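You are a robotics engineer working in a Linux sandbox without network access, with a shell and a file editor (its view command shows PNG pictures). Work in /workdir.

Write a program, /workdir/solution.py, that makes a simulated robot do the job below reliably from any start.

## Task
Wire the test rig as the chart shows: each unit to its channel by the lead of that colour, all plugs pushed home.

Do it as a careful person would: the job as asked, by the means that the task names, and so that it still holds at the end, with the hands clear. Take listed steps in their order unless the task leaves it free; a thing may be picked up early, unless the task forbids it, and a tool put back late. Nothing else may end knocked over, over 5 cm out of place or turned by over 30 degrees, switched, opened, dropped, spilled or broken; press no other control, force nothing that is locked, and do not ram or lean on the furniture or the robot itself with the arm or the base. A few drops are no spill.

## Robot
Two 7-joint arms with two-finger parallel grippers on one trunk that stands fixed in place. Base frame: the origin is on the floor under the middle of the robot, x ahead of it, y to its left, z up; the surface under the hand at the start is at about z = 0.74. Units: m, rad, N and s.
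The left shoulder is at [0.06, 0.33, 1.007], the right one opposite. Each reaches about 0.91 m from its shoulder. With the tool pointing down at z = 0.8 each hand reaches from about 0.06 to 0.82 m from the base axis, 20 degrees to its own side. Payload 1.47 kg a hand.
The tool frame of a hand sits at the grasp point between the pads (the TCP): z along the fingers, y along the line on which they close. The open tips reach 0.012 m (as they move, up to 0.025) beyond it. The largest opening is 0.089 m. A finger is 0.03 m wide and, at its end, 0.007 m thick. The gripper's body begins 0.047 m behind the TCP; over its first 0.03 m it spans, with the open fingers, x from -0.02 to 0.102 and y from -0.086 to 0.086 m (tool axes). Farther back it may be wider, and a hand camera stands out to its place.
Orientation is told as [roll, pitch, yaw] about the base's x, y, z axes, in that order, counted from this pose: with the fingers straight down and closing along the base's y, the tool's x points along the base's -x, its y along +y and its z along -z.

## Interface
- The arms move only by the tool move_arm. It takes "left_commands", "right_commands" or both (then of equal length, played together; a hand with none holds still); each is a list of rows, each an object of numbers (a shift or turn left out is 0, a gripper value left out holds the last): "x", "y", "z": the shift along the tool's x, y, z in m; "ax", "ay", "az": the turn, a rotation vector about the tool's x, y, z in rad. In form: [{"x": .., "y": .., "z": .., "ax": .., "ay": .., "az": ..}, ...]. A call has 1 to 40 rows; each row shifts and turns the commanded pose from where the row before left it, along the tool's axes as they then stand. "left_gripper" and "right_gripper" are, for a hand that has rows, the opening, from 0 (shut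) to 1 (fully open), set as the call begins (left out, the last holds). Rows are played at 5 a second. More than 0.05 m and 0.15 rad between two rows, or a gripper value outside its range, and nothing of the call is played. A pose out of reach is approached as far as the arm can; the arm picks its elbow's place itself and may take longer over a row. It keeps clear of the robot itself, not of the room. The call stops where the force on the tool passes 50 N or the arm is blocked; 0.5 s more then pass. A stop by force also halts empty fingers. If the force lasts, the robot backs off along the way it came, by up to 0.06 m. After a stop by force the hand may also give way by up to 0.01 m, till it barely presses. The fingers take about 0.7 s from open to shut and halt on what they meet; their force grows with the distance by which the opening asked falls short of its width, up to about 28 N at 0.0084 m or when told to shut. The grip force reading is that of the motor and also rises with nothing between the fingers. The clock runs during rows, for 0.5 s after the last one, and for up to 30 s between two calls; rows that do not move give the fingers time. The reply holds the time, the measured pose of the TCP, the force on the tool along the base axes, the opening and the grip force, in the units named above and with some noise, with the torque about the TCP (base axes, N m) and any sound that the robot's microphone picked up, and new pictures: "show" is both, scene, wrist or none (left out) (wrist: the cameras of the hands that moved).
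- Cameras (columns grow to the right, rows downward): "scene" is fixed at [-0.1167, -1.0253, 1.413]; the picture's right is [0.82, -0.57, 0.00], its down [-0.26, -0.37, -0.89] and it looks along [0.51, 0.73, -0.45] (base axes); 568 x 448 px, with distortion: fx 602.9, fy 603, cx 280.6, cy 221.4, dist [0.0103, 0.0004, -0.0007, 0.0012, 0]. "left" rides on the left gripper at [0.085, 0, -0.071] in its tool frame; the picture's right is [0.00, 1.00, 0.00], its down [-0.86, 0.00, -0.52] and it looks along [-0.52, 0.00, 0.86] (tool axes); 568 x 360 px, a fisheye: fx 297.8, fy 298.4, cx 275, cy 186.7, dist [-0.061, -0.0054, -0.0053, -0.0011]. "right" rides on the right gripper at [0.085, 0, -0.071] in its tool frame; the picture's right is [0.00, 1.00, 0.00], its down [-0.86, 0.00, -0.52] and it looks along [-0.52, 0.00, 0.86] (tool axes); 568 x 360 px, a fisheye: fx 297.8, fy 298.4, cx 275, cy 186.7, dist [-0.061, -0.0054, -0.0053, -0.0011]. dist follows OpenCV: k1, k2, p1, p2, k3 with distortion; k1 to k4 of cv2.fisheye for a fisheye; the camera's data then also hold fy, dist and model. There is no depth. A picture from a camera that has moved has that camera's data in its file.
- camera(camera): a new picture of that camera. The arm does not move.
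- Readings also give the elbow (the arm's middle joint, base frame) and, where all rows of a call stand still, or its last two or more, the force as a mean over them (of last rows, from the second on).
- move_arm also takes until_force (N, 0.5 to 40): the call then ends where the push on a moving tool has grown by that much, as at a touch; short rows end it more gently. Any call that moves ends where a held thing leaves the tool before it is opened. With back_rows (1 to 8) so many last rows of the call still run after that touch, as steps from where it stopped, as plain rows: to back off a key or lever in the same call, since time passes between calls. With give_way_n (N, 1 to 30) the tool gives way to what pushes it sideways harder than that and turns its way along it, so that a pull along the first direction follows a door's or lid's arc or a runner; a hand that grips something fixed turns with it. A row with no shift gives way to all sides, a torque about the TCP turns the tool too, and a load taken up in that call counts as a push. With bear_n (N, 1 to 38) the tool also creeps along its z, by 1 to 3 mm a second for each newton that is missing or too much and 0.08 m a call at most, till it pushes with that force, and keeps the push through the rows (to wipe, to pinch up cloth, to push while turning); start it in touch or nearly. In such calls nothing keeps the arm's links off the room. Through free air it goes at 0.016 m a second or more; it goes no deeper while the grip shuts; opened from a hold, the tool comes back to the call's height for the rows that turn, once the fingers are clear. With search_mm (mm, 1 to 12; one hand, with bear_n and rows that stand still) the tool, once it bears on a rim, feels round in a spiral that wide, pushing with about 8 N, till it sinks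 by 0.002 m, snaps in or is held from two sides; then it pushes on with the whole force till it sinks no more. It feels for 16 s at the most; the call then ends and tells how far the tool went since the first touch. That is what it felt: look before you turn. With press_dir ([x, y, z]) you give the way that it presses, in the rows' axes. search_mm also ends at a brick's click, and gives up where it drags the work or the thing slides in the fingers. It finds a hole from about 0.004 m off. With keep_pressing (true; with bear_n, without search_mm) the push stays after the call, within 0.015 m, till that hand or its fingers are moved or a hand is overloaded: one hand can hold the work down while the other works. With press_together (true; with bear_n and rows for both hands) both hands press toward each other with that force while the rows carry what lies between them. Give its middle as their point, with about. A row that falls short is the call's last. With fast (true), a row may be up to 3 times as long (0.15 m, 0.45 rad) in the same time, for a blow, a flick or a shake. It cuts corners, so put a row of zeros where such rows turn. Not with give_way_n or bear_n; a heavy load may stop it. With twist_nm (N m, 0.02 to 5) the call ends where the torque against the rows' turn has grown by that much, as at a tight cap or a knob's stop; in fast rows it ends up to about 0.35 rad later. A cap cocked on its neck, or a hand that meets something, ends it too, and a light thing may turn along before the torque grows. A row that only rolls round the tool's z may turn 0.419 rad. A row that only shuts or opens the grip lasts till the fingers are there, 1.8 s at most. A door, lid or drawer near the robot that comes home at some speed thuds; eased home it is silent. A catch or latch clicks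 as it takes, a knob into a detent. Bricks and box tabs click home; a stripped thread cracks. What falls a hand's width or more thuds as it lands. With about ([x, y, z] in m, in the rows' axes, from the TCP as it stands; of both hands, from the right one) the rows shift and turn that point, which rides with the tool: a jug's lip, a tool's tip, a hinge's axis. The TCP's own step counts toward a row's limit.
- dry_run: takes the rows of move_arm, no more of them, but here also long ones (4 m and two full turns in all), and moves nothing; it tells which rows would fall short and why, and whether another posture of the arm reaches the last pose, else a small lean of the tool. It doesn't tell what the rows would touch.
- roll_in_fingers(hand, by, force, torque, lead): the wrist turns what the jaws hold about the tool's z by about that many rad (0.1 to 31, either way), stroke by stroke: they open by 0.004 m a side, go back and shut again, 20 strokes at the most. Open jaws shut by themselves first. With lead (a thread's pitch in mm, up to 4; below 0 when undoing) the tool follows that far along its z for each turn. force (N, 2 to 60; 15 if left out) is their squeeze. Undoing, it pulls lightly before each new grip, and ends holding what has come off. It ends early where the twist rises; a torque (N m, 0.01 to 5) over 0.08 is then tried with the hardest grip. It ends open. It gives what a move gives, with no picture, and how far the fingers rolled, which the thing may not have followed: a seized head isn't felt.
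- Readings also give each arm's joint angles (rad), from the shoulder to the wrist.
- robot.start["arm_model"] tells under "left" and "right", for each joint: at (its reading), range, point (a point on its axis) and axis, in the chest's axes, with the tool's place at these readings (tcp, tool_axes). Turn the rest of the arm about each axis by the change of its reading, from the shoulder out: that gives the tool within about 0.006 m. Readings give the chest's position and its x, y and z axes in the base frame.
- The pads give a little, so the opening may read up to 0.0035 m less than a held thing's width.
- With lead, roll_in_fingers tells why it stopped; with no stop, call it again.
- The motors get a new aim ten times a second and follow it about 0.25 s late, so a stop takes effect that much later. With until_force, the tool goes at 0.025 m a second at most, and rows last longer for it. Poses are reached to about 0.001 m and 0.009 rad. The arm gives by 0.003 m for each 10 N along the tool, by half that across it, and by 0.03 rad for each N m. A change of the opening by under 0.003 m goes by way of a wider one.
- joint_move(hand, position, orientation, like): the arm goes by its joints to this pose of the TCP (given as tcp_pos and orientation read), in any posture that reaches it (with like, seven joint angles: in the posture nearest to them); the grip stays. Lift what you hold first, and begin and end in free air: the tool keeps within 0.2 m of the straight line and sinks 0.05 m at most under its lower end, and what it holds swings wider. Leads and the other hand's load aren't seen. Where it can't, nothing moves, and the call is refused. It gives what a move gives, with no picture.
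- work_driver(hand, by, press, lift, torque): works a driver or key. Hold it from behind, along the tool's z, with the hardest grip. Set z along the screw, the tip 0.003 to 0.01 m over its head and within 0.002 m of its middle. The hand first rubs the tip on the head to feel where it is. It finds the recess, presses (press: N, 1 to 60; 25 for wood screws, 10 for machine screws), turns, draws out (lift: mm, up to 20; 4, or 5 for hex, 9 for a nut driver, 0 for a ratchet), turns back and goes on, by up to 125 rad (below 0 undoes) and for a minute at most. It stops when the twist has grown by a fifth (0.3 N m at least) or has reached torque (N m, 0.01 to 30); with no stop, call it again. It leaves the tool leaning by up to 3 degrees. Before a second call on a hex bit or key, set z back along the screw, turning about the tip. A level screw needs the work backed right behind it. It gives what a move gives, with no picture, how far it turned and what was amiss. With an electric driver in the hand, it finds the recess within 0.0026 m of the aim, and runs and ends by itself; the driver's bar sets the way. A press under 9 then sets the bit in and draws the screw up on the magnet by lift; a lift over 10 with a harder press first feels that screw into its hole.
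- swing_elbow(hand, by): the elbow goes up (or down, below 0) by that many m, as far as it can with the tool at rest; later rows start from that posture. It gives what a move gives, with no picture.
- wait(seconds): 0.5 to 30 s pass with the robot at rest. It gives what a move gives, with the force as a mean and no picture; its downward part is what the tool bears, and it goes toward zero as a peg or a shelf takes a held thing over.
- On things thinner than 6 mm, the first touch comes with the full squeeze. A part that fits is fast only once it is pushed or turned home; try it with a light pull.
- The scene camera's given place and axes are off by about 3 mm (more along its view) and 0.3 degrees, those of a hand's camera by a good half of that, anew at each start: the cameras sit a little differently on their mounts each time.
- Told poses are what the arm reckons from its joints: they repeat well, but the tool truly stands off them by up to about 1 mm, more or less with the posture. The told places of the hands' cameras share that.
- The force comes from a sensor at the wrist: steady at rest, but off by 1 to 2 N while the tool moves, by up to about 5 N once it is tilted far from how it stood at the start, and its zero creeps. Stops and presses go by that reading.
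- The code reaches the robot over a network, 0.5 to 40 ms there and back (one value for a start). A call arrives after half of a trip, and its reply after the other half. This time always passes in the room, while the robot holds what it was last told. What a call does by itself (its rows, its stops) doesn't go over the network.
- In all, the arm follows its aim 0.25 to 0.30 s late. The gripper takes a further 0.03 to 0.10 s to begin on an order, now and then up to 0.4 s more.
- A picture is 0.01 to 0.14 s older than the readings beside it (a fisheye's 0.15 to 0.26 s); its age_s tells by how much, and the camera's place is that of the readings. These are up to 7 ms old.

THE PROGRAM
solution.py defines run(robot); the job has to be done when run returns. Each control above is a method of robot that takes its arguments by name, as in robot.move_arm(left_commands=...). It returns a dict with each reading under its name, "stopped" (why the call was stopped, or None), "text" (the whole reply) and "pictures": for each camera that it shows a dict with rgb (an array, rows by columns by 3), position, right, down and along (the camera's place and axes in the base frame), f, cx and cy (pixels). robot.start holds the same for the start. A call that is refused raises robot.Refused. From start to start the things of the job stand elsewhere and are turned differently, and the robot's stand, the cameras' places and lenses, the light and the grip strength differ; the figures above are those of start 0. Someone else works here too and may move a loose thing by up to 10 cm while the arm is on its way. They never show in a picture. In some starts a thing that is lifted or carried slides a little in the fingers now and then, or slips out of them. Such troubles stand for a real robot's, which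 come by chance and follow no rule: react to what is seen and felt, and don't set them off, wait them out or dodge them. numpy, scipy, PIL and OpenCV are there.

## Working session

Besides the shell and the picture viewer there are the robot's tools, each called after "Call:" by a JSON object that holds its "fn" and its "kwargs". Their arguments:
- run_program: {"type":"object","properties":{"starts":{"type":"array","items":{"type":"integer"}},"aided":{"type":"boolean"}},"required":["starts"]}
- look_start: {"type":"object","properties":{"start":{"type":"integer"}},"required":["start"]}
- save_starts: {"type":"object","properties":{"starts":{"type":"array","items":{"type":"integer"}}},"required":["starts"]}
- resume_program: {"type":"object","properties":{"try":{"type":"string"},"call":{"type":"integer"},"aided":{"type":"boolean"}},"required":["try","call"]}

Start 0 reads:
t: 0.0
left_tcp_pos: [0.5183, 0.0941, 1.017]
left_orientation: [0.0, -0.002, 0.0]
left_ft_force: [0.0, 0.0, 0.0]
left_torque: [0.0, 0.0, 0.0]
left_opening: 0.0887
left_gripper_force: 0.0
left_joint angles: [0.07, 0.14, 0.436, 1.745, -0.061, 1.271, -2.621]
left_elbow: [0.1462, 0.302, 1.2907]
right_tcp_pos: [0.3984, -0.2351, 1.0572]
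right_orientation: [0.0, 0.0, 0.0]
right_ft_force: [0.0, 0.0, 0.0]
right_torque: [0.0, 0.0, 0.0]
right_opening: 0.0887
right_gripper_force: 0.2
right_joint angles: [1.326, -0.677, -0.764, 2.176, -0.45, 1.497, -2.423]
right_elbow: [0.0579, -0.4879, 1.259]
chest position: [-0.0001, 0.0001, 1.0071]
chest axes: [[1.0, 0.0004, 0.0], [-0.0004, 1.0, 0.0], [0.0, 0.0, 1.0]]
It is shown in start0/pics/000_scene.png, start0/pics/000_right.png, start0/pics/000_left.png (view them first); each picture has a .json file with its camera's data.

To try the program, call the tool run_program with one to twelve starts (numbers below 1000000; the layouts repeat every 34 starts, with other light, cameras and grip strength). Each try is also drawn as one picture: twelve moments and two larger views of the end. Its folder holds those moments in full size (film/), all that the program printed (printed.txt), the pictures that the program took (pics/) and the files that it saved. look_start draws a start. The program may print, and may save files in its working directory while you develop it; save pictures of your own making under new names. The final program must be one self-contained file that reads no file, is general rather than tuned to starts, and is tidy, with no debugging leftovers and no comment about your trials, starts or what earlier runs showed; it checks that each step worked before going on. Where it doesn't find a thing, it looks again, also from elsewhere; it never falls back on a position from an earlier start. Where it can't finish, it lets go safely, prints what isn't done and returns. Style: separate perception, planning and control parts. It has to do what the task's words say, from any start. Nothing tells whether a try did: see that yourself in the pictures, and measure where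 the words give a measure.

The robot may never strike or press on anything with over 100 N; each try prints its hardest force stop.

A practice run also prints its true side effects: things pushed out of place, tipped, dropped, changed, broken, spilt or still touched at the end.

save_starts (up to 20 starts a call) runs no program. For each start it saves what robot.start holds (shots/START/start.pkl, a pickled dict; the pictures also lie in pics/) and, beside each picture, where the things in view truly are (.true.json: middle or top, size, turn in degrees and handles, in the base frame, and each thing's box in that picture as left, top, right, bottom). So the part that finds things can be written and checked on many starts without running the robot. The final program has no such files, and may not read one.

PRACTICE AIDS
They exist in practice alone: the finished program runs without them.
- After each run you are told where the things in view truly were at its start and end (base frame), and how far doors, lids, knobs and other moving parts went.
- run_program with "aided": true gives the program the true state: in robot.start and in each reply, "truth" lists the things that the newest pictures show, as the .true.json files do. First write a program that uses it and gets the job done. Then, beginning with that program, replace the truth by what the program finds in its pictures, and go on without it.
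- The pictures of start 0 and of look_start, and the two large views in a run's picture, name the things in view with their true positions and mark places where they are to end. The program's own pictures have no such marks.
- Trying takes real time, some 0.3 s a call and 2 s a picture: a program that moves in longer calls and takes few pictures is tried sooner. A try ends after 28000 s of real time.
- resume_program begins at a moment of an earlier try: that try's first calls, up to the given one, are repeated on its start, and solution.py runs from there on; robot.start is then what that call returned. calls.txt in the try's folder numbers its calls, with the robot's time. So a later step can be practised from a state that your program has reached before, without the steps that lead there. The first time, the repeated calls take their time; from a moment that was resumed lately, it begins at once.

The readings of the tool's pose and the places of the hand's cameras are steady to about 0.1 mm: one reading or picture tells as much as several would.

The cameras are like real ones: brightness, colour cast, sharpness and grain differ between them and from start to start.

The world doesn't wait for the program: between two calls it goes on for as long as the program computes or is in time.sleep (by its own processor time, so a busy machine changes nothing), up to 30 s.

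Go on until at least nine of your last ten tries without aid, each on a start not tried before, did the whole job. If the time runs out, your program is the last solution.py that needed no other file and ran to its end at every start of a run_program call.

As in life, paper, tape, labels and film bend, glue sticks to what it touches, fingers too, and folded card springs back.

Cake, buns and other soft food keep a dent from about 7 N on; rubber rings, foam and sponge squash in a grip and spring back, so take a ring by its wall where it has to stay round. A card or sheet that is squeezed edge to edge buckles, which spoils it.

```bash
cd /workdir; ls -laR . | head -50; cat start0/pics/*.json; nproc; free -g; python3 -c "import cv2, scipy, numpy; print(cv2.__version__, scipy.__version__, numpy.__version__)"; pip list 2>/dev/null
```

```text
.:
total 16
drwxr-xr-x  4 agent agent 4096 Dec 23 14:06 .
drwxr-xr-x 22 root  root  4096 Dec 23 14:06 ..
drwxr-xr-x  2 agent agent 4096 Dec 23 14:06 pics
drwxr-xr-x  3 agent agent 4096 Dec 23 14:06 start0

./pics:
total 8
drwxr-xr-x 2 agent agent 4096 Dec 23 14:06 .
drwxr-xr-x 4 agent agent 4096 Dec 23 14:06 ..

./start0:
total 12
drwxr-xr-x 3 agent agent 4096 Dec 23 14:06 .
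drwxr-xr-x 4 agent agent 4096 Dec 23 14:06 ..
drwxr-xr-x 2 agent agent 4096 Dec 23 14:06 pics

./start0/pics:
total 1020
drwxr-xr-x 2 agent agent   4096 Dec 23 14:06 .
drwxr-xr-x 3 agent agent   4096 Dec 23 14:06 ..
-rw-r--r-- 1 agent agent    273 Jan  1  1970 000_left.json
-rw-r--r-- 1 agent agent 288043 Jan  1  1970 000_left.png
-rw-r--r-- 1 agent agent    273 Jan  1  1970 000_right.json
-rw-r--r-- 1 agent agent 312996 Jan  1  1970 000_right.png
-rw-r--r-- 1 agent agent    275 Jan  1  1970 000_scene.json
-rw-r--r-- 1 agent agent 414248 Jan  1  1970 000_scene.png
{"position": [0.4327, 0.0941, 1.0869], "right": [-0.0009, 1.0, -0.0012], "down": [0.855, 0.0014, 0.5186], "along": [0.5186, -0.0006, -0.855], "f": 297.8, "cx": 275.0, "cy": 186.7, "fy": 298.4, "dist": [-0.061, -0.0054, -0.0053, -0.0011], "model": "fisheye", "age_s": 0.177}{"position": [0.3137, -0.2352, 1.1277], "right": [-0.0011, 1.0, -0.0006], "down": [0.8554, 0.0012, 0.5179], "along": [0.5179, -0.0, -0.8554], "f": 297.8, "cx": 275.0, "cy": 186.7, "fy": 298.4, "dist": [-0.061, -0.0054, -0.0053, -0.0011], "model": "fisheye", "age_s": 0.208}{"position": [-0.1167, -1.0253, 1.413], "right": [0.82, -0.5723, 0.0], "down": [-0.2556, -0.3661, -0.8948], "along": [0.5121, 0.7337, -0.4465], "f": 602.9, "cx": 280.6, "cy": 221.4, "fy": 603.0, "dist": [0.0103, 0.0004, -0.0007, 0.0012, 0], "model": "radial", "age_s": 0.044}2
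               total        used        free      shared  buff/cache   available
Mem:               3           0           3           0           0           3
Swap:              0           0           0
4.12.0 1.16.1 2.3.5
```

View /workdir/start0/pics/000_scene.png

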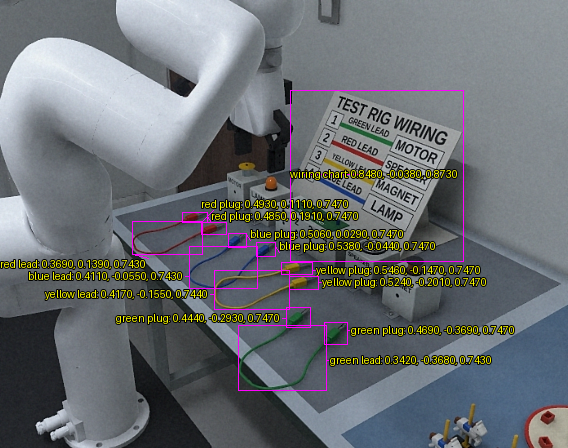

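View /workdir/start0/pics/000_right.png

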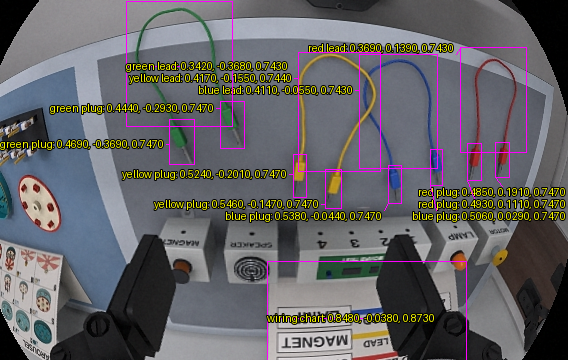

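View /workdir/start0/pics/000_left.png

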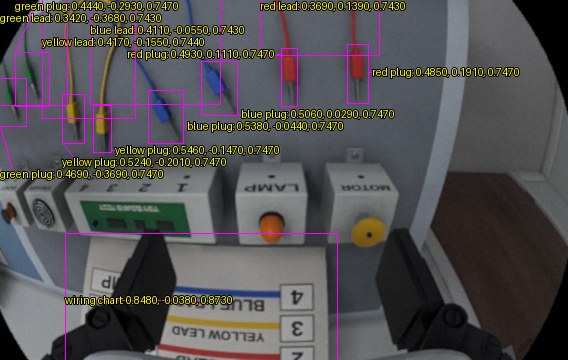

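Call:
{"fn": "save_starts", "kwargs": {"starts": [0,1,2,3,4,5,6,7,8,9,10,11,12,13,14,15,16,17,18,19]}}

```text
shots/0: start.pkl, pics/000_scene.true.json, pics/000_right.true.json, pics/000_left.true.json
shots/1: start.pkl, pics/000_scene.true.json, pics/000_right.true.json, pics/000_left.true.json
shots/2: start.pkl, pics/000_scene.true.json, pics/000_right.true.json, pics/000_left.true.json
shots/3: start.pkl, pics/000_scene.true.json, pics/000_right.true.json, pics/000_left.true.json
shots/4: start.pkl, pics/000_scene.true.json, pics/000_right.true.json, pics/000_left.true.json
shots/5: start.pkl, pics/000_scene.true.json, pics/000_right.true.json, pics/000_left.true.json
shots/6: start.pkl, pics/000_scene.true.json, pics/000_right.true.json, pics/000_left.true.json
shots/7: start.pkl, pics/000_scene.true.json, pics/000_right.true.json, pics/000_left.true.json
shots/8: start.pkl, pics/000_scene.true.json, pics/000_right.true.json, pics/000_left.true.json
shots/9: start.pkl, pics/000_scene.true.json, pics/000_right.true.json, pics/000_left.true.json
shots/10: start.pkl, pics/000_scene.true.json, pics/000_right.true.json, pics/000_left.true.json
shots/11: start.pkl, pics/000_scene.true.json, pics/000_right.true.json, pics/000_left.true.json
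shots/12: start.pkl, pics/000_scene.true.json, pics/000_right.true.json, pics/000_left.true.json
shots/13: start.pkl, pics/000_scene.true.json, pics/000_right.true.json, pics/000_left.true.json
shots/14: start.pkl, pics/000_scene.true.json, pics/000_right.true.json, pics/000_left.true.json
shots/15: start.pkl, pics/000_scene.true.json, pics/000_right.true.json, pics/000_left.true.json
shots/16: start.pkl, pics/000_scene.true.json, pics/000_right.true.json, pics/000_left.true.json
shots/17: start.pkl, pics/000_scene.true.json, pics/000_right.true.json, pics/000_left.true.json
shots/18: start.pkl, pics/000_scene.true.json, pics/000_right.true.json, pics/000_left.true.json
shots/19: start.pkl, pics/000_scene.true.json, pics/000_right.true.json, pics/000_left.true.json
```

Call:
{"fn": "save_starts", "kwargs": {"starts": [20,21,22,23,24,25,26,27,28,29,30,31,32,33]}}

```text
shots/20: start.pkl, pics/000_scene.true.json, pics/000_right.true.json, pics/000_left.true.json
shots/21: start.pkl, pics/000_scene.true.json, pics/000_right.true.json, pics/000_left.true.json
shots/22: start.pkl, pics/000_scene.true.json, pics/000_right.true.json, pics/000_left.true.json
shots/23: start.pkl, pics/000_scene.true.json, pics/000_right.true.json, pics/000_left.true.json
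shots/24: start.pkl, pics/000_scene.true.json, pics/000_right.true.json, pics/000_left.true.json
shots/25: start.pkl, pics/000_scene.true.json, pics/000_right.true.json, pics/000_left.true.json
shots/26: start.pkl, pics/000_scene.true.json, pics/000_right.true.json, pics/000_left.true.json
shots/27: start.pkl, pics/000_scene.true.json, pics/000_right.true.json, pics/000_left.true.json
shots/28: start.pkl, pics/000_scene.true.json, pics/000_right.true.json, pics/000_left.true.json
shots/29: start.pkl, pics/000_scene.true.json, pics/000_right.true.json, pics/000_left.true.json
shots/30: start.pkl, pics/000_scene.true.json, pics/000_right.true.json, pics/000_left.true.json
shots/31: start.pkl, pics/000_scene.true.json, pics/000_right.true.json, pics/000_left.true.json
shots/32: start.pkl, pics/000_scene.true.json, pics/000_right.true.json, pics/000_left.true.json
shots/33: start.pkl, pics/000_scene.true.json, pics/000_right.true.json, pics/000_left.true.json
```

View /workdir/tmp/a.png

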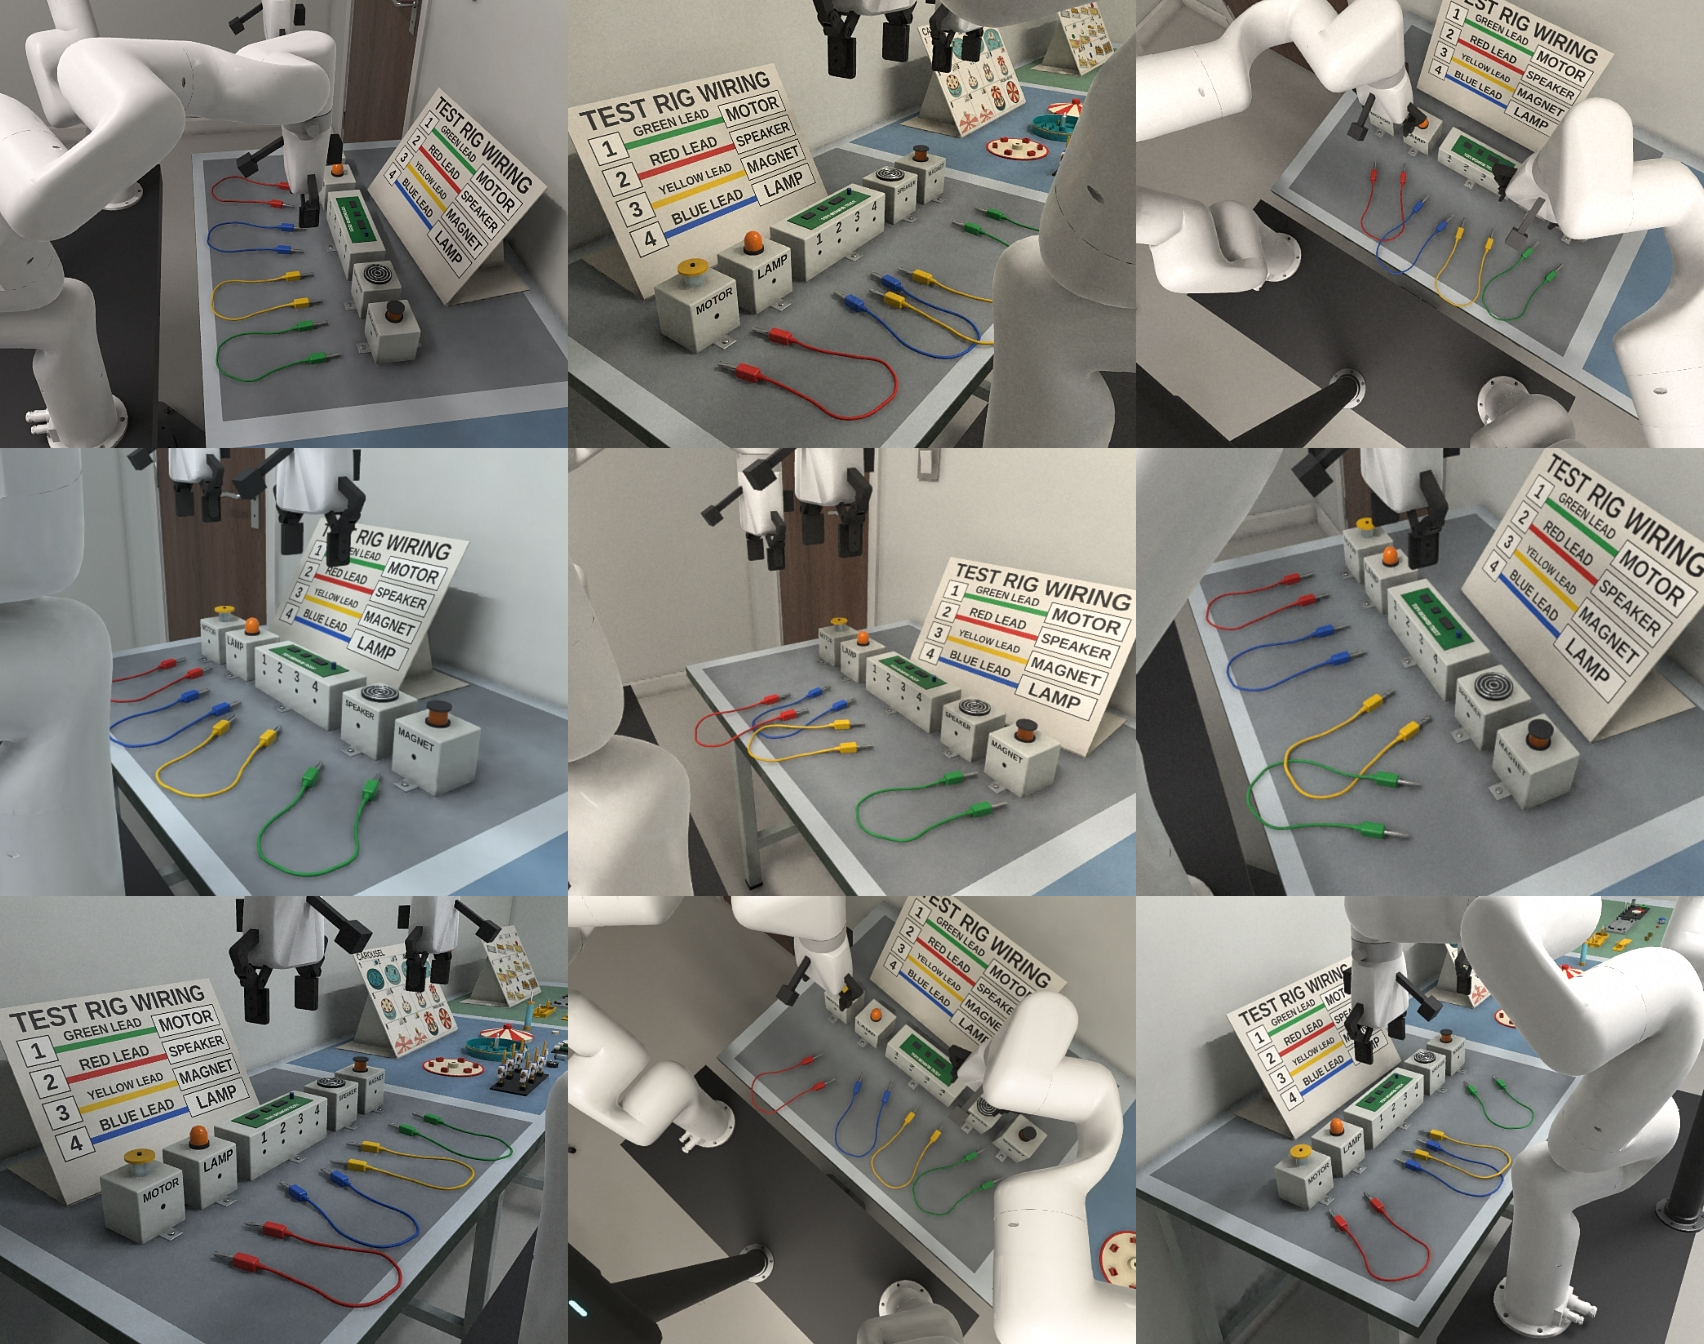

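View /workdir/tmp/b.png

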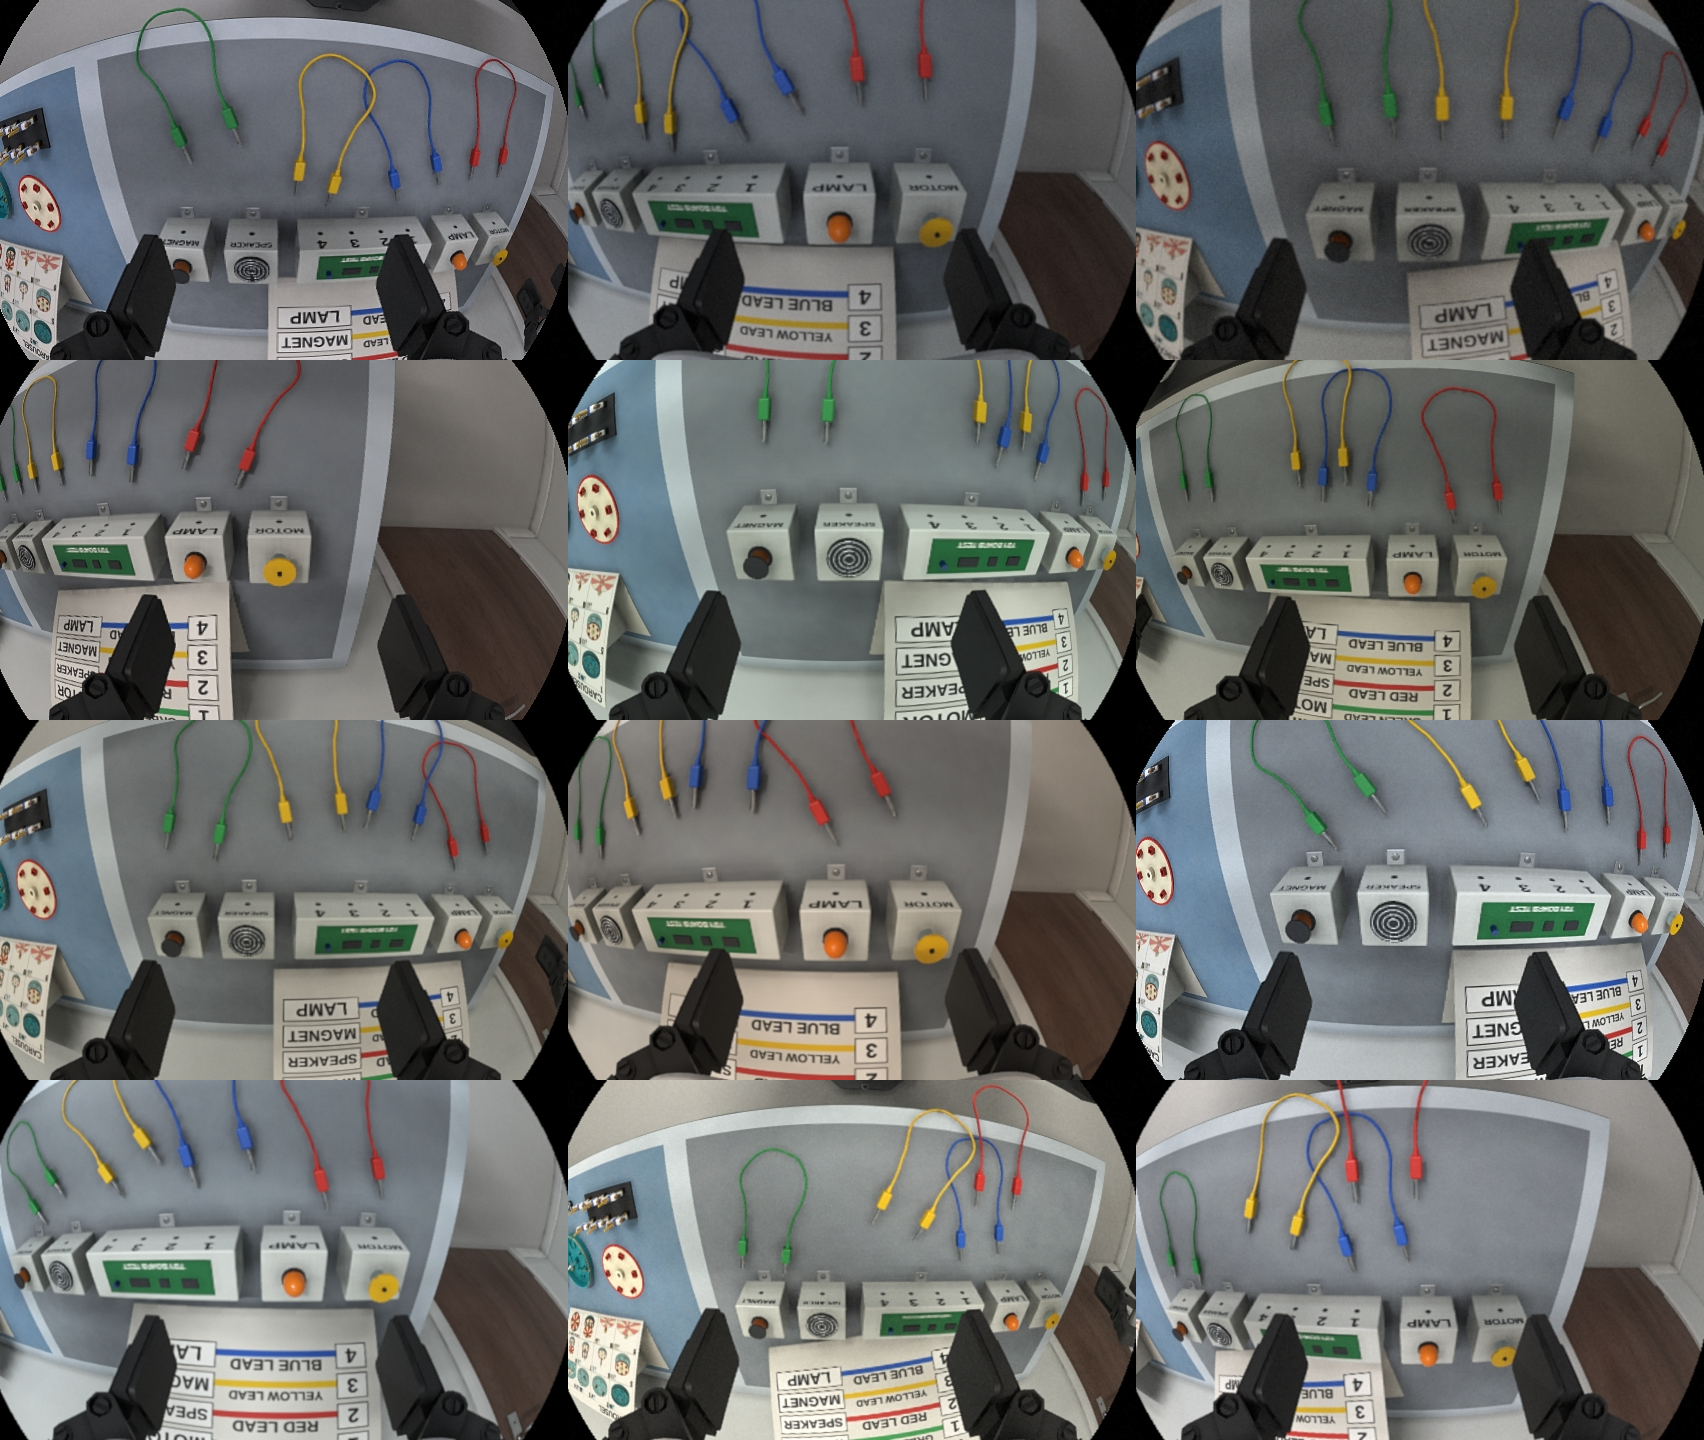

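```bash
cd /workdir; python3 tmp/mont.py tmp/a.png 5 0.7 shots/{10..33}/pics/000_scene.png
cat > tmp/stat.py <<'E'
import json,pickle,numpy as np
for s in range(34):
    d=pickle.load(open(f'shots/{s}/start.pkl','rb'))
    T={}
    for c in ('scene','left','right'):
        for t in json.load(open(f'shots/{s}/pics/000_{c}.true.json'))['things']:
            T[(t['name'],tuple(t['centre']))]=t
    ch=[t for t in T.values() if 'chart' in t['name']][0]
    pl=sorted([t for t in T.values() if 'plug' in t['name']],key=lambda t:-t['centre'][1])
    print(s,'chart',ch['centre'],ch['yaw'],ch['foot_top_z'][0],'chest',d['chest position'][2],'L',d['left_tcp_pos'],'R',d['right_tcp_pos'],set(t['name'] for t in T.values() if t['name'].split()[-1] not in('plug','lead','chart')))
    print('    ',' '.join(f"{t['name'][0]}({t['centre'][0]:.2f},{t['centre'][1]:.3f},{t['yaw']+90:.0f})" for t in pl))
E
python3 tmp/stat.py
```

```text
0 chart [0.848, -0.038, 0.873] -91.0 0.74 chest 1.0071 L [0.5183, 0.0941, 1.017] R [0.3984, -0.2351, 1.0572] set()
     r(0.48,0.191,6) r(0.49,0.111,6) b(0.51,0.029,26) b(0.54,-0.044,21) y(0.55,-0.147,-11) y(0.52,-0.201,-5) g(0.44,-0.293,18) g(0.47,-0.369,18)Traceback (most recent call last):
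  File "/workdir/tmp/stat.py", line 8, in <module>
    ch=[t for t in T.values() if 'chart' in t['name']][0]
       ~~~~~~~~~~~~~~~~~~~~~~~~~~~~~~~~~~~~~~~~~~~~~~~^^^
IndexError: list index out of range
```

View /workdir/tmp/a.png

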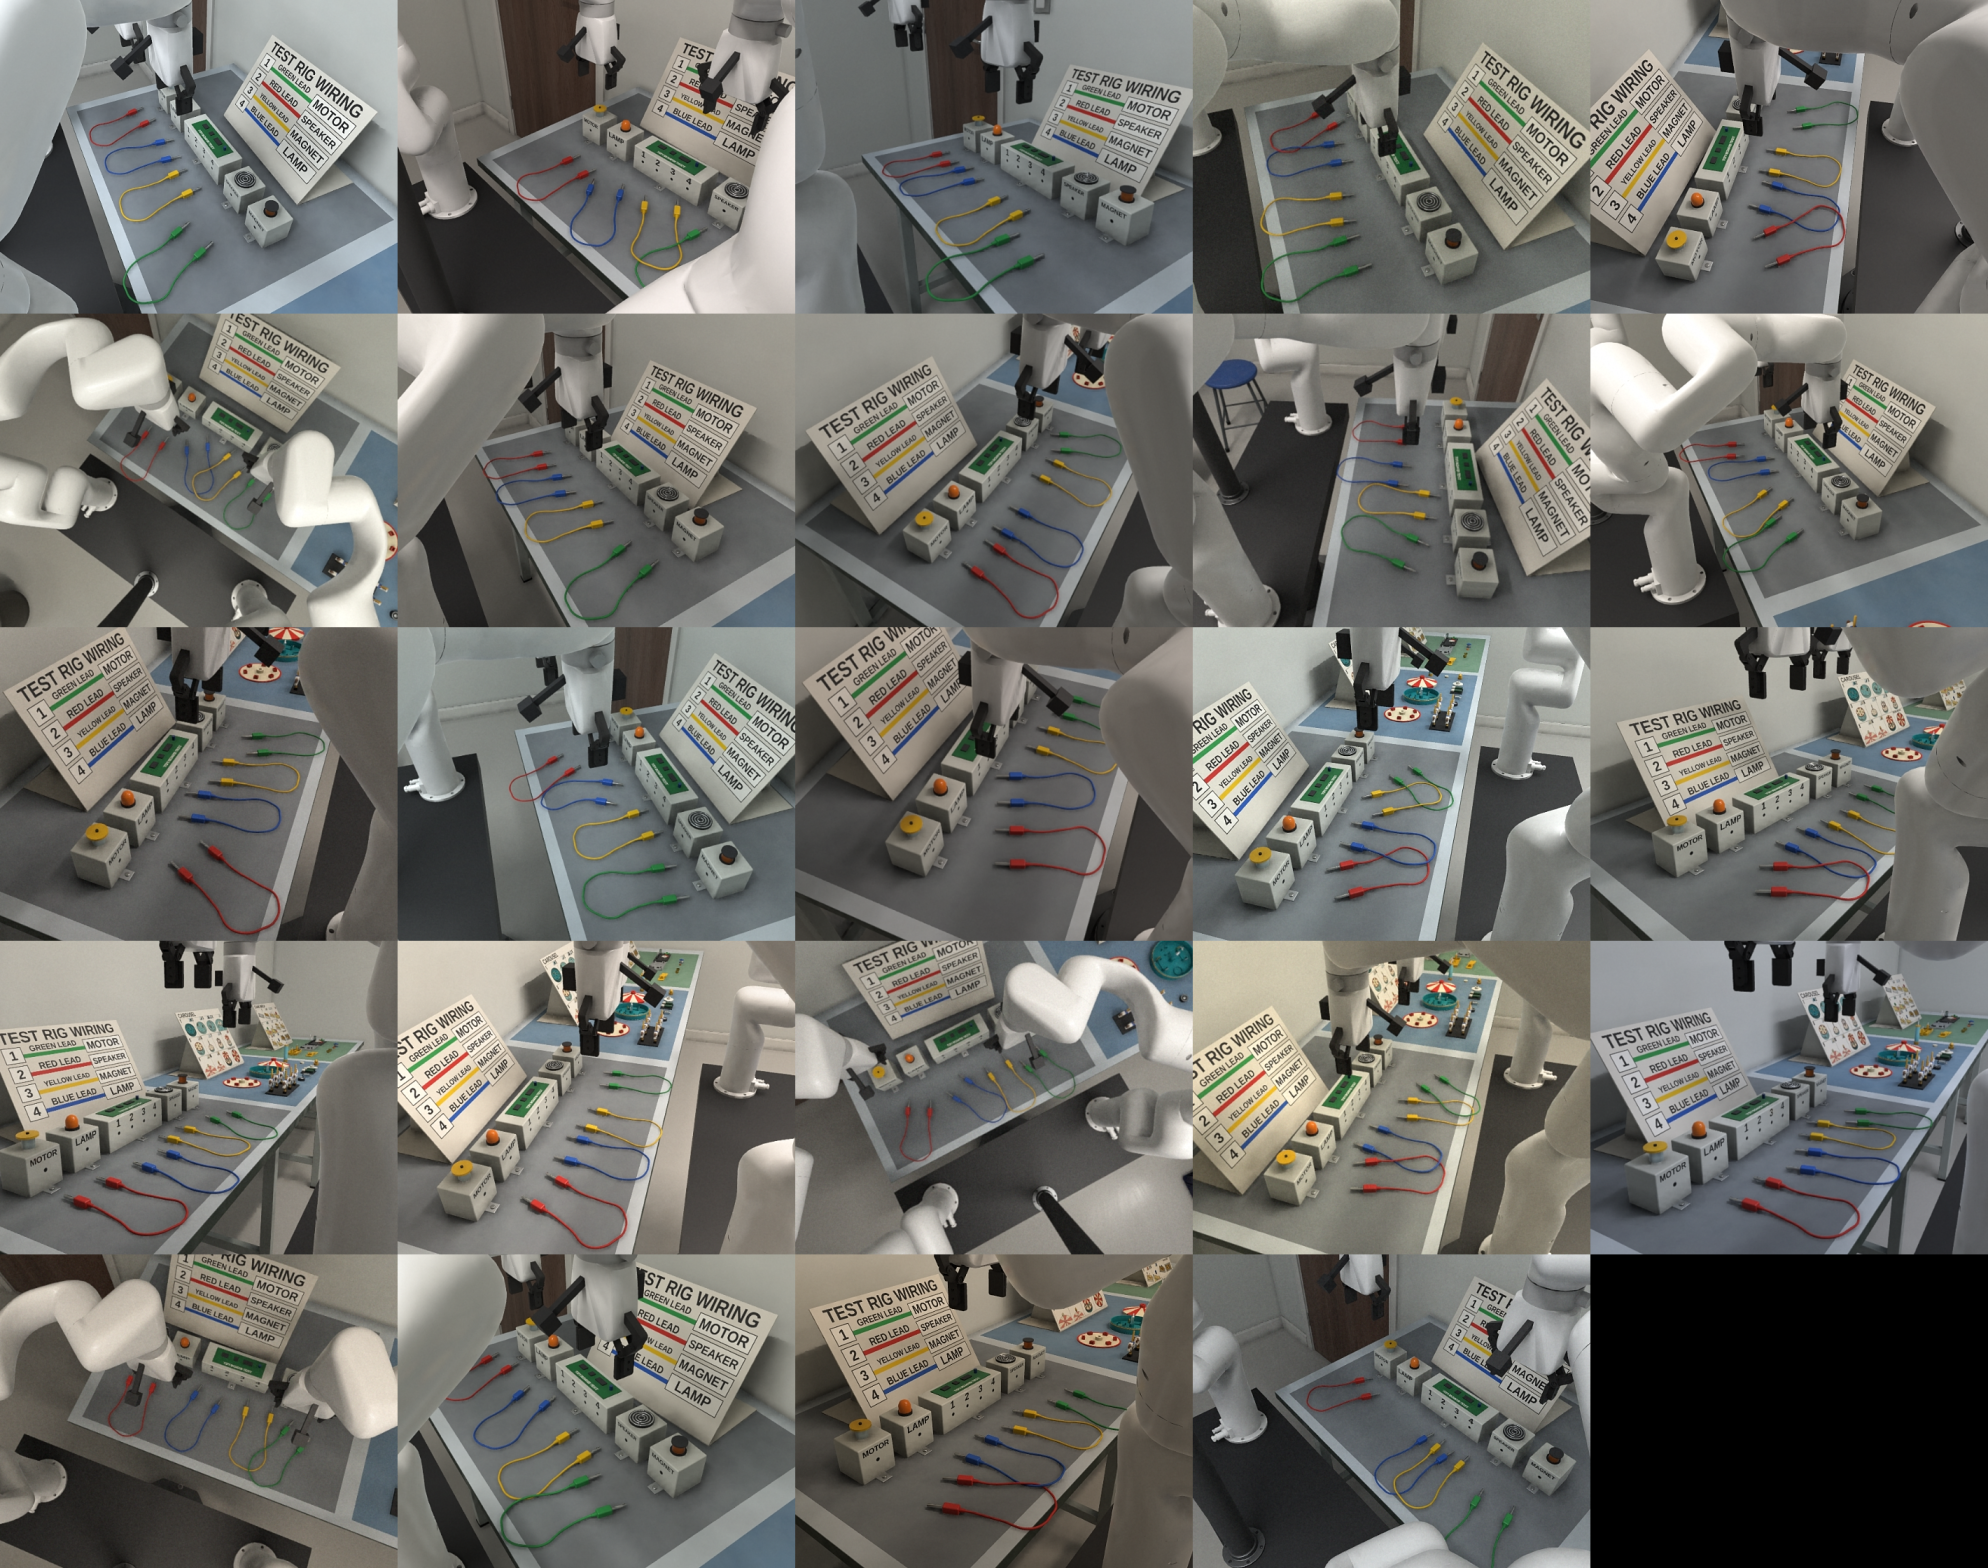

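```bash
cd /workdir; cat > tmp/stat.py <<'E'
import json,pickle,numpy as np
for s in range(34):
    d=pickle.load(open(f'shots/{s}/start.pkl','rb'))
    T={}
    for c in ('scene','left','right'):
        for t in json.load(open(f'shots/{s}/pics/000_{c}.true.json'))['things']:
            T[(t['name'],tuple(t.get('centre',[0])))]=t
    ch=[t for t in T.values() if 'chart' in t['name']]
    pl=sorted([t for t in T.values() if 'plug' in t['name']],key=lambda t:-t['centre'][1])
    print(s,[(c['centre'],c['yaw'],c['foot_top_z'][0]) for c in ch],d['chest position'][2],'L',np.round(d['left_tcp_pos'],2),'R',np.round(d['right_tcp_pos'],2),set(t['name'] for t in T.values() if t['name'].split()[-1] not in('plug','lead','chart')), pl[0]['centre'][2], d['left_orientation'])
    print('    ',' '.join(f"{t['name'][0]}({t['centre'][0]:.2f},{t['centre'][1]:.3f},{t['yaw']+90:.0f})" for t in pl))
E
python3 tmp/stat.py
```

```text
0 [([0.848, -0.038, 0.873], -91.0, 0.74)] 1.0071 L [0.52 0.09 1.02] R [ 0.4  -0.24  1.06] set() 0.747 [0.0, -0.002, 0.0]
     r(0.48,0.191,6) r(0.49,0.111,6) b(0.51,0.029,26) b(0.54,-0.044,21) y(0.55,-0.147,-11) y(0.52,-0.201,-5) g(0.44,-0.293,18) g(0.47,-0.369,18)
1 [] 1.0071 L [0.47 0.34 1.07] R [ 0.44 -0.14  1.02] set() 0.747 [0.0, 0.0, 0.002]
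     r(0.49,0.304,-23) r(0.46,0.230,-23) b(0.47,0.136,-14) b(0.45,0.059,-14) y(0.46,-0.025,3) y(0.46,-0.105,3) g(0.46,-0.166,6) g(0.47,-0.246,6)
2 [] 1.0069 L [0.34 0.19 1.12] R [ 0.43 -0.18  1.05] set() 0.747 [0.0, 0.0, 0.002]
     r(0.43,0.331,13) r(0.45,0.253,13) b(0.42,0.125,-9) y(0.38,0.084,0) b(0.41,0.046,-9) y(0.38,0.004,0) g(0.39,-0.196,-5) g(0.38,-0.276,-5)
3 [([0.767, 0.079, 0.873], -90.0, 0.74)] 1.0069 L [0.42 0.2  1.02] R [ 0.37 -0.13  1.09] set() 0.747 [0.0, 0.0, 0.0]
     r(0.39,0.247,27) r(0.42,0.175,26) b(0.38,0.092,-8) b(0.36,0.011,-12) y(0.37,-0.034,11) y(0.39,-0.113,11) g(0.41,-0.212,-15) g(0.39,-0.289,-15)
4 [([0.749, 0.124, 0.873], -91.0, 0.74)] 1.007 L [0.43 0.17 1.05] R [ 0.44 -0.15  1.03] set() 0.747 [0.0, 0.0, 0.0]
     r(0.43,0.307,16) r(0.45,0.230,16) b(0.39,0.132,14) b(0.41,0.054,14) y(0.38,-0.005,32) y(0.42,-0.073,32) g(0.41,-0.199,34) g(0.45,-0.265,34)
5 [] 1.007 L [0.41 0.21 1.05] R [ 0.38 -0.09  1.12] set() 0.747 [0.002, 0.0, 0.002]
     r(0.41,0.221,1) b(0.51,0.203,13) r(0.42,0.141,2) b(0.52,0.125,11) y(0.49,0.051,-23) y(0.46,-0.024,-22) g(0.56,-0.185,-12) g(0.54,-0.263,-12)
6 [([0.762, -0.108, 0.873], -92.0, 0.74)] 1.0069 L [0.43 0.17 1.04] R [ 0.42 -0.2   1.08] set() 0.747 [0.0, 0.0, 0.0]
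     r(0.40,0.273,3) r(0.41,0.193,3) b(0.41,0.090,0) b(0.41,0.010,0) y(0.41,-0.106,19) y(0.44,-0.182,19) g(0.37,-0.258,-36) g(0.33,-0.323,-36)
7 [([0.794, 0.171, 0.873], -95.0, 0.74)] 1.007 L [0.44 0.24 1.04] R [ 0.43 -0.16  1.02] {'pony'} 0.747 [0.0, 0.0, 0.0]
     r(0.43,0.348,11) r(0.45,0.269,11) b(0.48,0.163,-18) b(0.46,0.087,-18) y(0.46,0.035,13) y(0.47,-0.043,13) g(0.46,-0.156,-10) g(0.44,-0.234,-10)
8 [([0.744, 0.093, 0.873], -93.0, 0.74)] 1.0071 L [0.41 0.22 1.08] R [ 0.44 -0.13  1.05] set() 0.747 [0.0, -0.001, 0.0]
     r(0.36,0.259,-24) r(0.33,0.186,-24) b(0.40,0.117,22) b(0.43,0.043,22) y(0.43,-0.043,5) y(0.43,-0.122,5) g(0.45,-0.227,-22) g(0.42,-0.301,-22)
9 [([0.762, -0.035, 0.873], -92.0, 0.74)] 1.0071 L [0.4  0.23 1.07] R [ 0.43 -0.18  1.04] set() 0.747 [0.0, -0.002, 0.002]
     r(0.44,0.337,-23) r(0.41,0.264,-23) b(0.41,0.130,-3) y(0.41,0.091,6) b(0.41,0.050,-4) y(0.42,0.011,5) g(0.43,-0.203,-39) g(0.38,-0.266,-39)
10 [] 1.007 L [0.4  0.24 1.04] R [ 0.39 -0.06  1.09] set() 0.747 [0.0, 0.0, 0.0]
     r(0.41,0.371,12) r(0.43,0.292,12) b(0.44,0.180,-9) b(0.42,0.101,-9) y(0.42,0.038,4) y(0.43,-0.042,4) g(0.35,-0.138,19) g(0.38,-0.214,19)
11 [([0.769, 0.041, 0.873], -93.0, 0.74)] 1.007 L [0.42 0.18 1.02] R [ 0.43 -0.17  1.07] set() 0.747 [0.0, 0.0, 0.0]
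     r(0.39,0.261,-6) r(0.38,0.181,-6) b(0.36,0.129,33) b(0.40,0.062,33) y(0.41,-0.010,37) y(0.46,-0.074,36) g(0.43,-0.154,-11) g(0.41,-0.233,-11)
12 [] 1.0069 L [0.4  0.23 1.1 ] R [ 0.44 -0.14  1.04] set() 0.747 [0.0, -0.002, 0.002]
     r(0.50,0.307,-8) r(0.49,0.227,-8) b(0.51,0.166,-11) b(0.49,0.087,-11) y(0.49,-0.034,5) y(0.50,-0.114,5) g(0.42,-0.172,-2) g(0.42,-0.252,-2)
13 [([0.767, -0.086, 0.873], -90.0, 0.74)] 1.0069 L [0.35 0.17 1.1 ] R [ 0.44 -0.14  1.02] set() 0.747 [0.0, 0.0, -0.002]
     r(0.41,0.331,22) r(0.44,0.257,22) b(0.41,0.175,-10) b(0.41,0.096,-9) y(0.38,-0.019,-14) y(0.36,-0.097,-14) g(0.35,-0.147,1) g(0.35,-0.227,1)
14 [([0.722, -0.01, 0.873], -94.0, 0.74)] 1.0068 L [0.39 0.06 1.1 ] R [ 0.36 -0.29  1.11] set() 0.747 [0.0, 0.0, 0.004]
     r(0.34,0.161,35) r(0.38,0.095,37) b(0.41,0.029,-8) b(0.40,-0.050,-9) y(0.42,-0.091,-1) y(0.41,-0.171,-1) g(0.36,-0.289,24) g(0.39,-0.362,24)
15 [] 1.0072 L [0.34 0.19 1.11] R [ 0.37 -0.11  1.07] set() 0.747 [0.0, -0.003, -0.002]
     r(0.35,0.327,0) r(0.35,0.247,0) b(0.39,0.162,36) b(0.45,0.103,37) y(0.46,0.010,-18) y(0.42,-0.060,-16) g(0.42,-0.119,-7) g(0.41,-0.198,-7)
16 [] 1.007 L [0.43 0.17 1.03] R [ 0.42 -0.2   1.05] set() 0.747 [0.0, 0.0, 0.0]
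     r(0.48,0.221,-13) r(0.47,0.143,-13) b(0.48,0.069,-18) b(0.46,-0.007,-18) y(0.50,-0.084,-13) y(0.49,-0.162,-13) g(0.49,-0.258,14) g(0.51,-0.336,14)
17 [] 1.007 L [0.37 0.13 1.12] R [ 0.37 -0.14  1.08] set() 0.747 [0.002, 0.002, 0.003]
     r(0.41,0.304,-7) r(0.40,0.225,-7) b(0.41,0.175,-3) b(0.40,0.095,-3) y(0.41,-0.047,-4) y(0.41,-0.127,-4) g(0.41,-0.188,27) g(0.45,-0.259,27)
18 [([0.732, 0.011, 0.873], -80.0, 0.74)] 1.007 L [0.44 0.27 1.02] R [ 0.39 -0.07  1.06] set() 0.747 [0.002, 0.002, 0.002]
     r(0.39,0.321,-9) r(0.38,0.242,-9) b(0.37,0.136,-8) b(0.36,0.057,-8) y(0.45,0.022,-10) y(0.44,-0.056,-10) g(0.42,-0.131,-25) g(0.38,-0.203,-25)
19 [([0.757, -0.027, 0.873], -89.0, 0.74)] 1.0069 L [0.45 0.13 1.02] R [ 0.43 -0.28  1.03] {'pony'} 0.747 [0.0, 0.0, 0.002]
     r(0.37,0.212,-19) r(0.34,0.136,-19) b(0.43,0.083,-12) b(0.41,0.005,-12) y(0.36,-0.093,28) y(0.40,-0.163,28) g(0.34,-0.223,26) g(0.37,-0.296,22)
20 [] 1.0071 L [0.38 0.27 1.1 ] R [ 0.38 -0.11  1.09] set() 0.747 [0.0, 0.0, 0.002]
     r(0.40,0.308,-25) r(0.36,0.236,-25) b(0.43,0.164,11) b(0.45,0.085,11) y(0.41,0.023,15) y(0.43,-0.054,15) g(0.36,-0.126,26) g(0.40,-0.197,26)
21 [] 1.0069 L [0.38 0.26 1.07] R [ 0.39 -0.05  1.08] set() 0.747 [0.0, -0.002, 0.002]
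     r(0.39,0.350,27) r(0.43,0.279,27) b(0.52,0.191,-32) b(0.48,0.123,-32) y(0.55,0.060,4) y(0.55,-0.020,4) g(0.54,-0.116,-7) g(0.53,-0.196,-7)
22 [([0.744, -0.014, 0.873], -94.0, 0.74)] 1.007 L [0.42 0.19 1.02] R [ 0.38 -0.11  1.1 ] set() 0.747 [0.0, 0.0, 0.0]
     r(0.36,0.251,22) r(0.39,0.177,22) b(0.42,0.108,23) b(0.45,0.034,23) y(0.42,-0.076,-1) y(0.42,-0.156,-1) g(0.40,-0.227,-1) g(0.40,-0.307,-1)
23 [([0.763, 0.04, 0.873], -86.0, 0.74)] 1.007 L [0.34 0.19 1.12] R [ 0.43 -0.16  1.02] set() 0.747 [0.002, -0.002, 0.0]
     r(0.38,0.269,35) r(0.42,0.203,33) b(0.42,0.137,-5) b(0.42,0.057,-1) y(0.39,-0.005,38) y(0.44,-0.073,38) g(0.39,-0.166,-37) g(0.35,-0.233,-39)
24 [([0.73, 0.169, 0.873], -86.0, 0.74)] 1.007 L [0.35 0.31 1.12] R [ 0.46 -0.02  1.1 ] set() 0.747 [0.0, 0.0, 0.001]
     r(0.33,0.351,39) r(0.38,0.289,41) b(0.40,0.215,5) b(0.41,0.135,3) y(0.39,0.069,-4) y(0.38,-0.010,-4) g(0.42,-0.119,-3) g(0.41,-0.199,-3)
25 [] 1.0071 L [0.37 0.12 1.12] R [ 0.42 -0.2   1.03] set() 0.747 [0.0, 0.0, 0.002]
     r(0.52,0.263,-3) r(0.51,0.183,-3) b(0.49,0.097,-7) b(0.48,0.018,-7) y(0.53,-0.059,-1) y(0.53,-0.139,-1) g(0.50,-0.243,-26) g(0.46,-0.315,-26)
26 [] 1.0071 L [0.36 0.15 1.08] R [ 0.42 -0.19  1.03] set() 0.747 [0.0, 0.0, 0.0]
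     r(0.46,0.270,-17) r(0.44,0.194,-17) b(0.45,0.129,-2) b(0.44,0.049,-2) y(0.43,-0.002,-5) y(0.43,-0.081,-5) g(0.43,-0.219,7) g(0.44,-0.299,7)
27 [([0.75, 0.011, 0.873], -94.0, 0.74)] 1.0069 L [0.51 0.28 1.02] R [ 0.38 -0.11  1.07] {'light switch rocker'} 0.747 [0.0, 0.0, 0.0]
     r(0.41,0.287,-31) r(0.37,0.218,-31) b(0.36,0.120,31) b(0.41,0.051,31) y(0.38,-0.035,8) y(0.39,-0.114,8) g(0.34,-0.169,19) g(0.37,-0.244,19)
28 [([0.734, 0.142, 0.873], -92.0, 0.74)] 1.0072 L [0.44 0.16 1.03] R [ 0.42 -0.2   1.03] set() 0.747 [0.0, 0.0, 0.002]
     r(0.39,0.255,20) r(0.41,0.179,24) b(0.43,0.132,-9) b(0.42,0.053,-9) y(0.36,-0.015,14) y(0.38,-0.093,12) g(0.36,-0.172,-36) g(0.31,-0.239,-34)
29 [([0.787, 0.072, 0.873], -85.0, 0.74)] 1.0069 L [0.41 0.29 1.12] R [ 0.45 -0.1   1.02] set() 0.747 [0.0, 0.002, 0.0]
     r(0.45,0.296,2) r(0.45,0.216,2) b(0.42,0.143,16) b(0.44,0.066,16) y(0.47,-0.007,14) y(0.49,-0.084,14) g(0.41,-0.137,25) g(0.44,-0.209,25)
30 [] 1.0072 L [0.39 0.07 1.06] R [ 0.42 -0.26  1.06] set() 0.747 [0.0, 0.0, 0.0]
     r(0.45,0.227,2) r(0.46,0.148,2) b(0.48,0.009,-14) b(0.46,-0.069,-14) y(0.49,-0.159,4) y(0.49,-0.238,5) g(0.47,-0.297,-22) g(0.43,-0.360,-25)
31 [([0.739, -0.137, 0.873], -83.0, 0.74)] 1.007 L [0.46 0.05 1.  ] R [ 0.4  -0.33  1.05] {'pony'} 0.747 [0.0, 0.0, 0.002]
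     r(0.42,0.240,17) r(0.44,0.163,17) b(0.42,0.042,25) b(0.45,-0.031,25) y(0.43,-0.157,8) y(0.43,-0.233,6) g(0.39,-0.289,-8) g(0.39,-0.375,-14)
32 [] 1.0072 L [0.4  0.23 1.09] R [ 0.38 -0.08  1.12] set() 0.747 [0.0, 0.0, 0.0]
     r(0.39,0.345,25) r(0.42,0.272,28) b(0.45,0.208,8) b(0.46,0.129,6) y(0.44,0.060,16) y(0.46,-0.017,16) g(0.42,-0.105,-5) g(0.41,-0.185,-5)
33 [] 1.0071 L [0.36 0.14 1.09] R [ 0.38 -0.27  1.12] set() 0.747 [0.0, 0.0, 0.002]
     r(0.44,0.263,-24) r(0.40,0.190,-24) b(0.41,-0.044,-5) y(0.41,-0.088,4) b(0.40,-0.124,-5) y(0.42,-0.167,3) g(0.37,-0.260,13) g(0.39,-0.338,13)
```

Call:
{"fn": "look_start", "kwargs": {"start": 2}}

```text
t: 0.0
left_tcp_pos: [0.3437, 0.1878, 1.1226]
left_orientation: [0.0, 0.0, 0.002]
left_ft_force: [0.0, 0.0, 0.0]
left_torque: [0.0, 0.0, 0.0]
left_opening: 0.0887
left_gripper_force: 0.0
left_joint angles: [1.056, -0.581, -0.398, 2.07, -0.215, 1.616, -2.431]
left_elbow: [0.018, 0.445, 1.2778]
right_tcp_pos: [0.4284, -0.175, 1.0511]
right_orientation: [0.002, -0.004, 0.001]
right_ft_force: [0.0, 0.0, 0.0]
right_torque: [0.0, 0.0, 0.0]
right_opening: 0.0887
right_gripper_force: 0.1
right_joint angles: [1.464, -0.466, -0.866, 2.066, -0.356, 1.398, -2.426]
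right_elbow: [0.0888, -0.4351, 1.2841]
chest position: [0.0, 0.0001, 1.0069]
chest axes: [[1.0, 0.0004, 0.0], [-0.0004, 1.0, 0.0], [0.0, 0.0, 1.0]]
pictures: runs/003_start2/pics/000_scene.png, runs/003_start2/pics/000_right.png, runs/003_start2/pics/000_left.png
```

```bash
cd /workdir; python3 tmp/mont.py tmp/c.png 2 1.7 runs/003_start2/pics/000_scene.png shots/2/pics/000_scene.png
```

```text
(no output)
```

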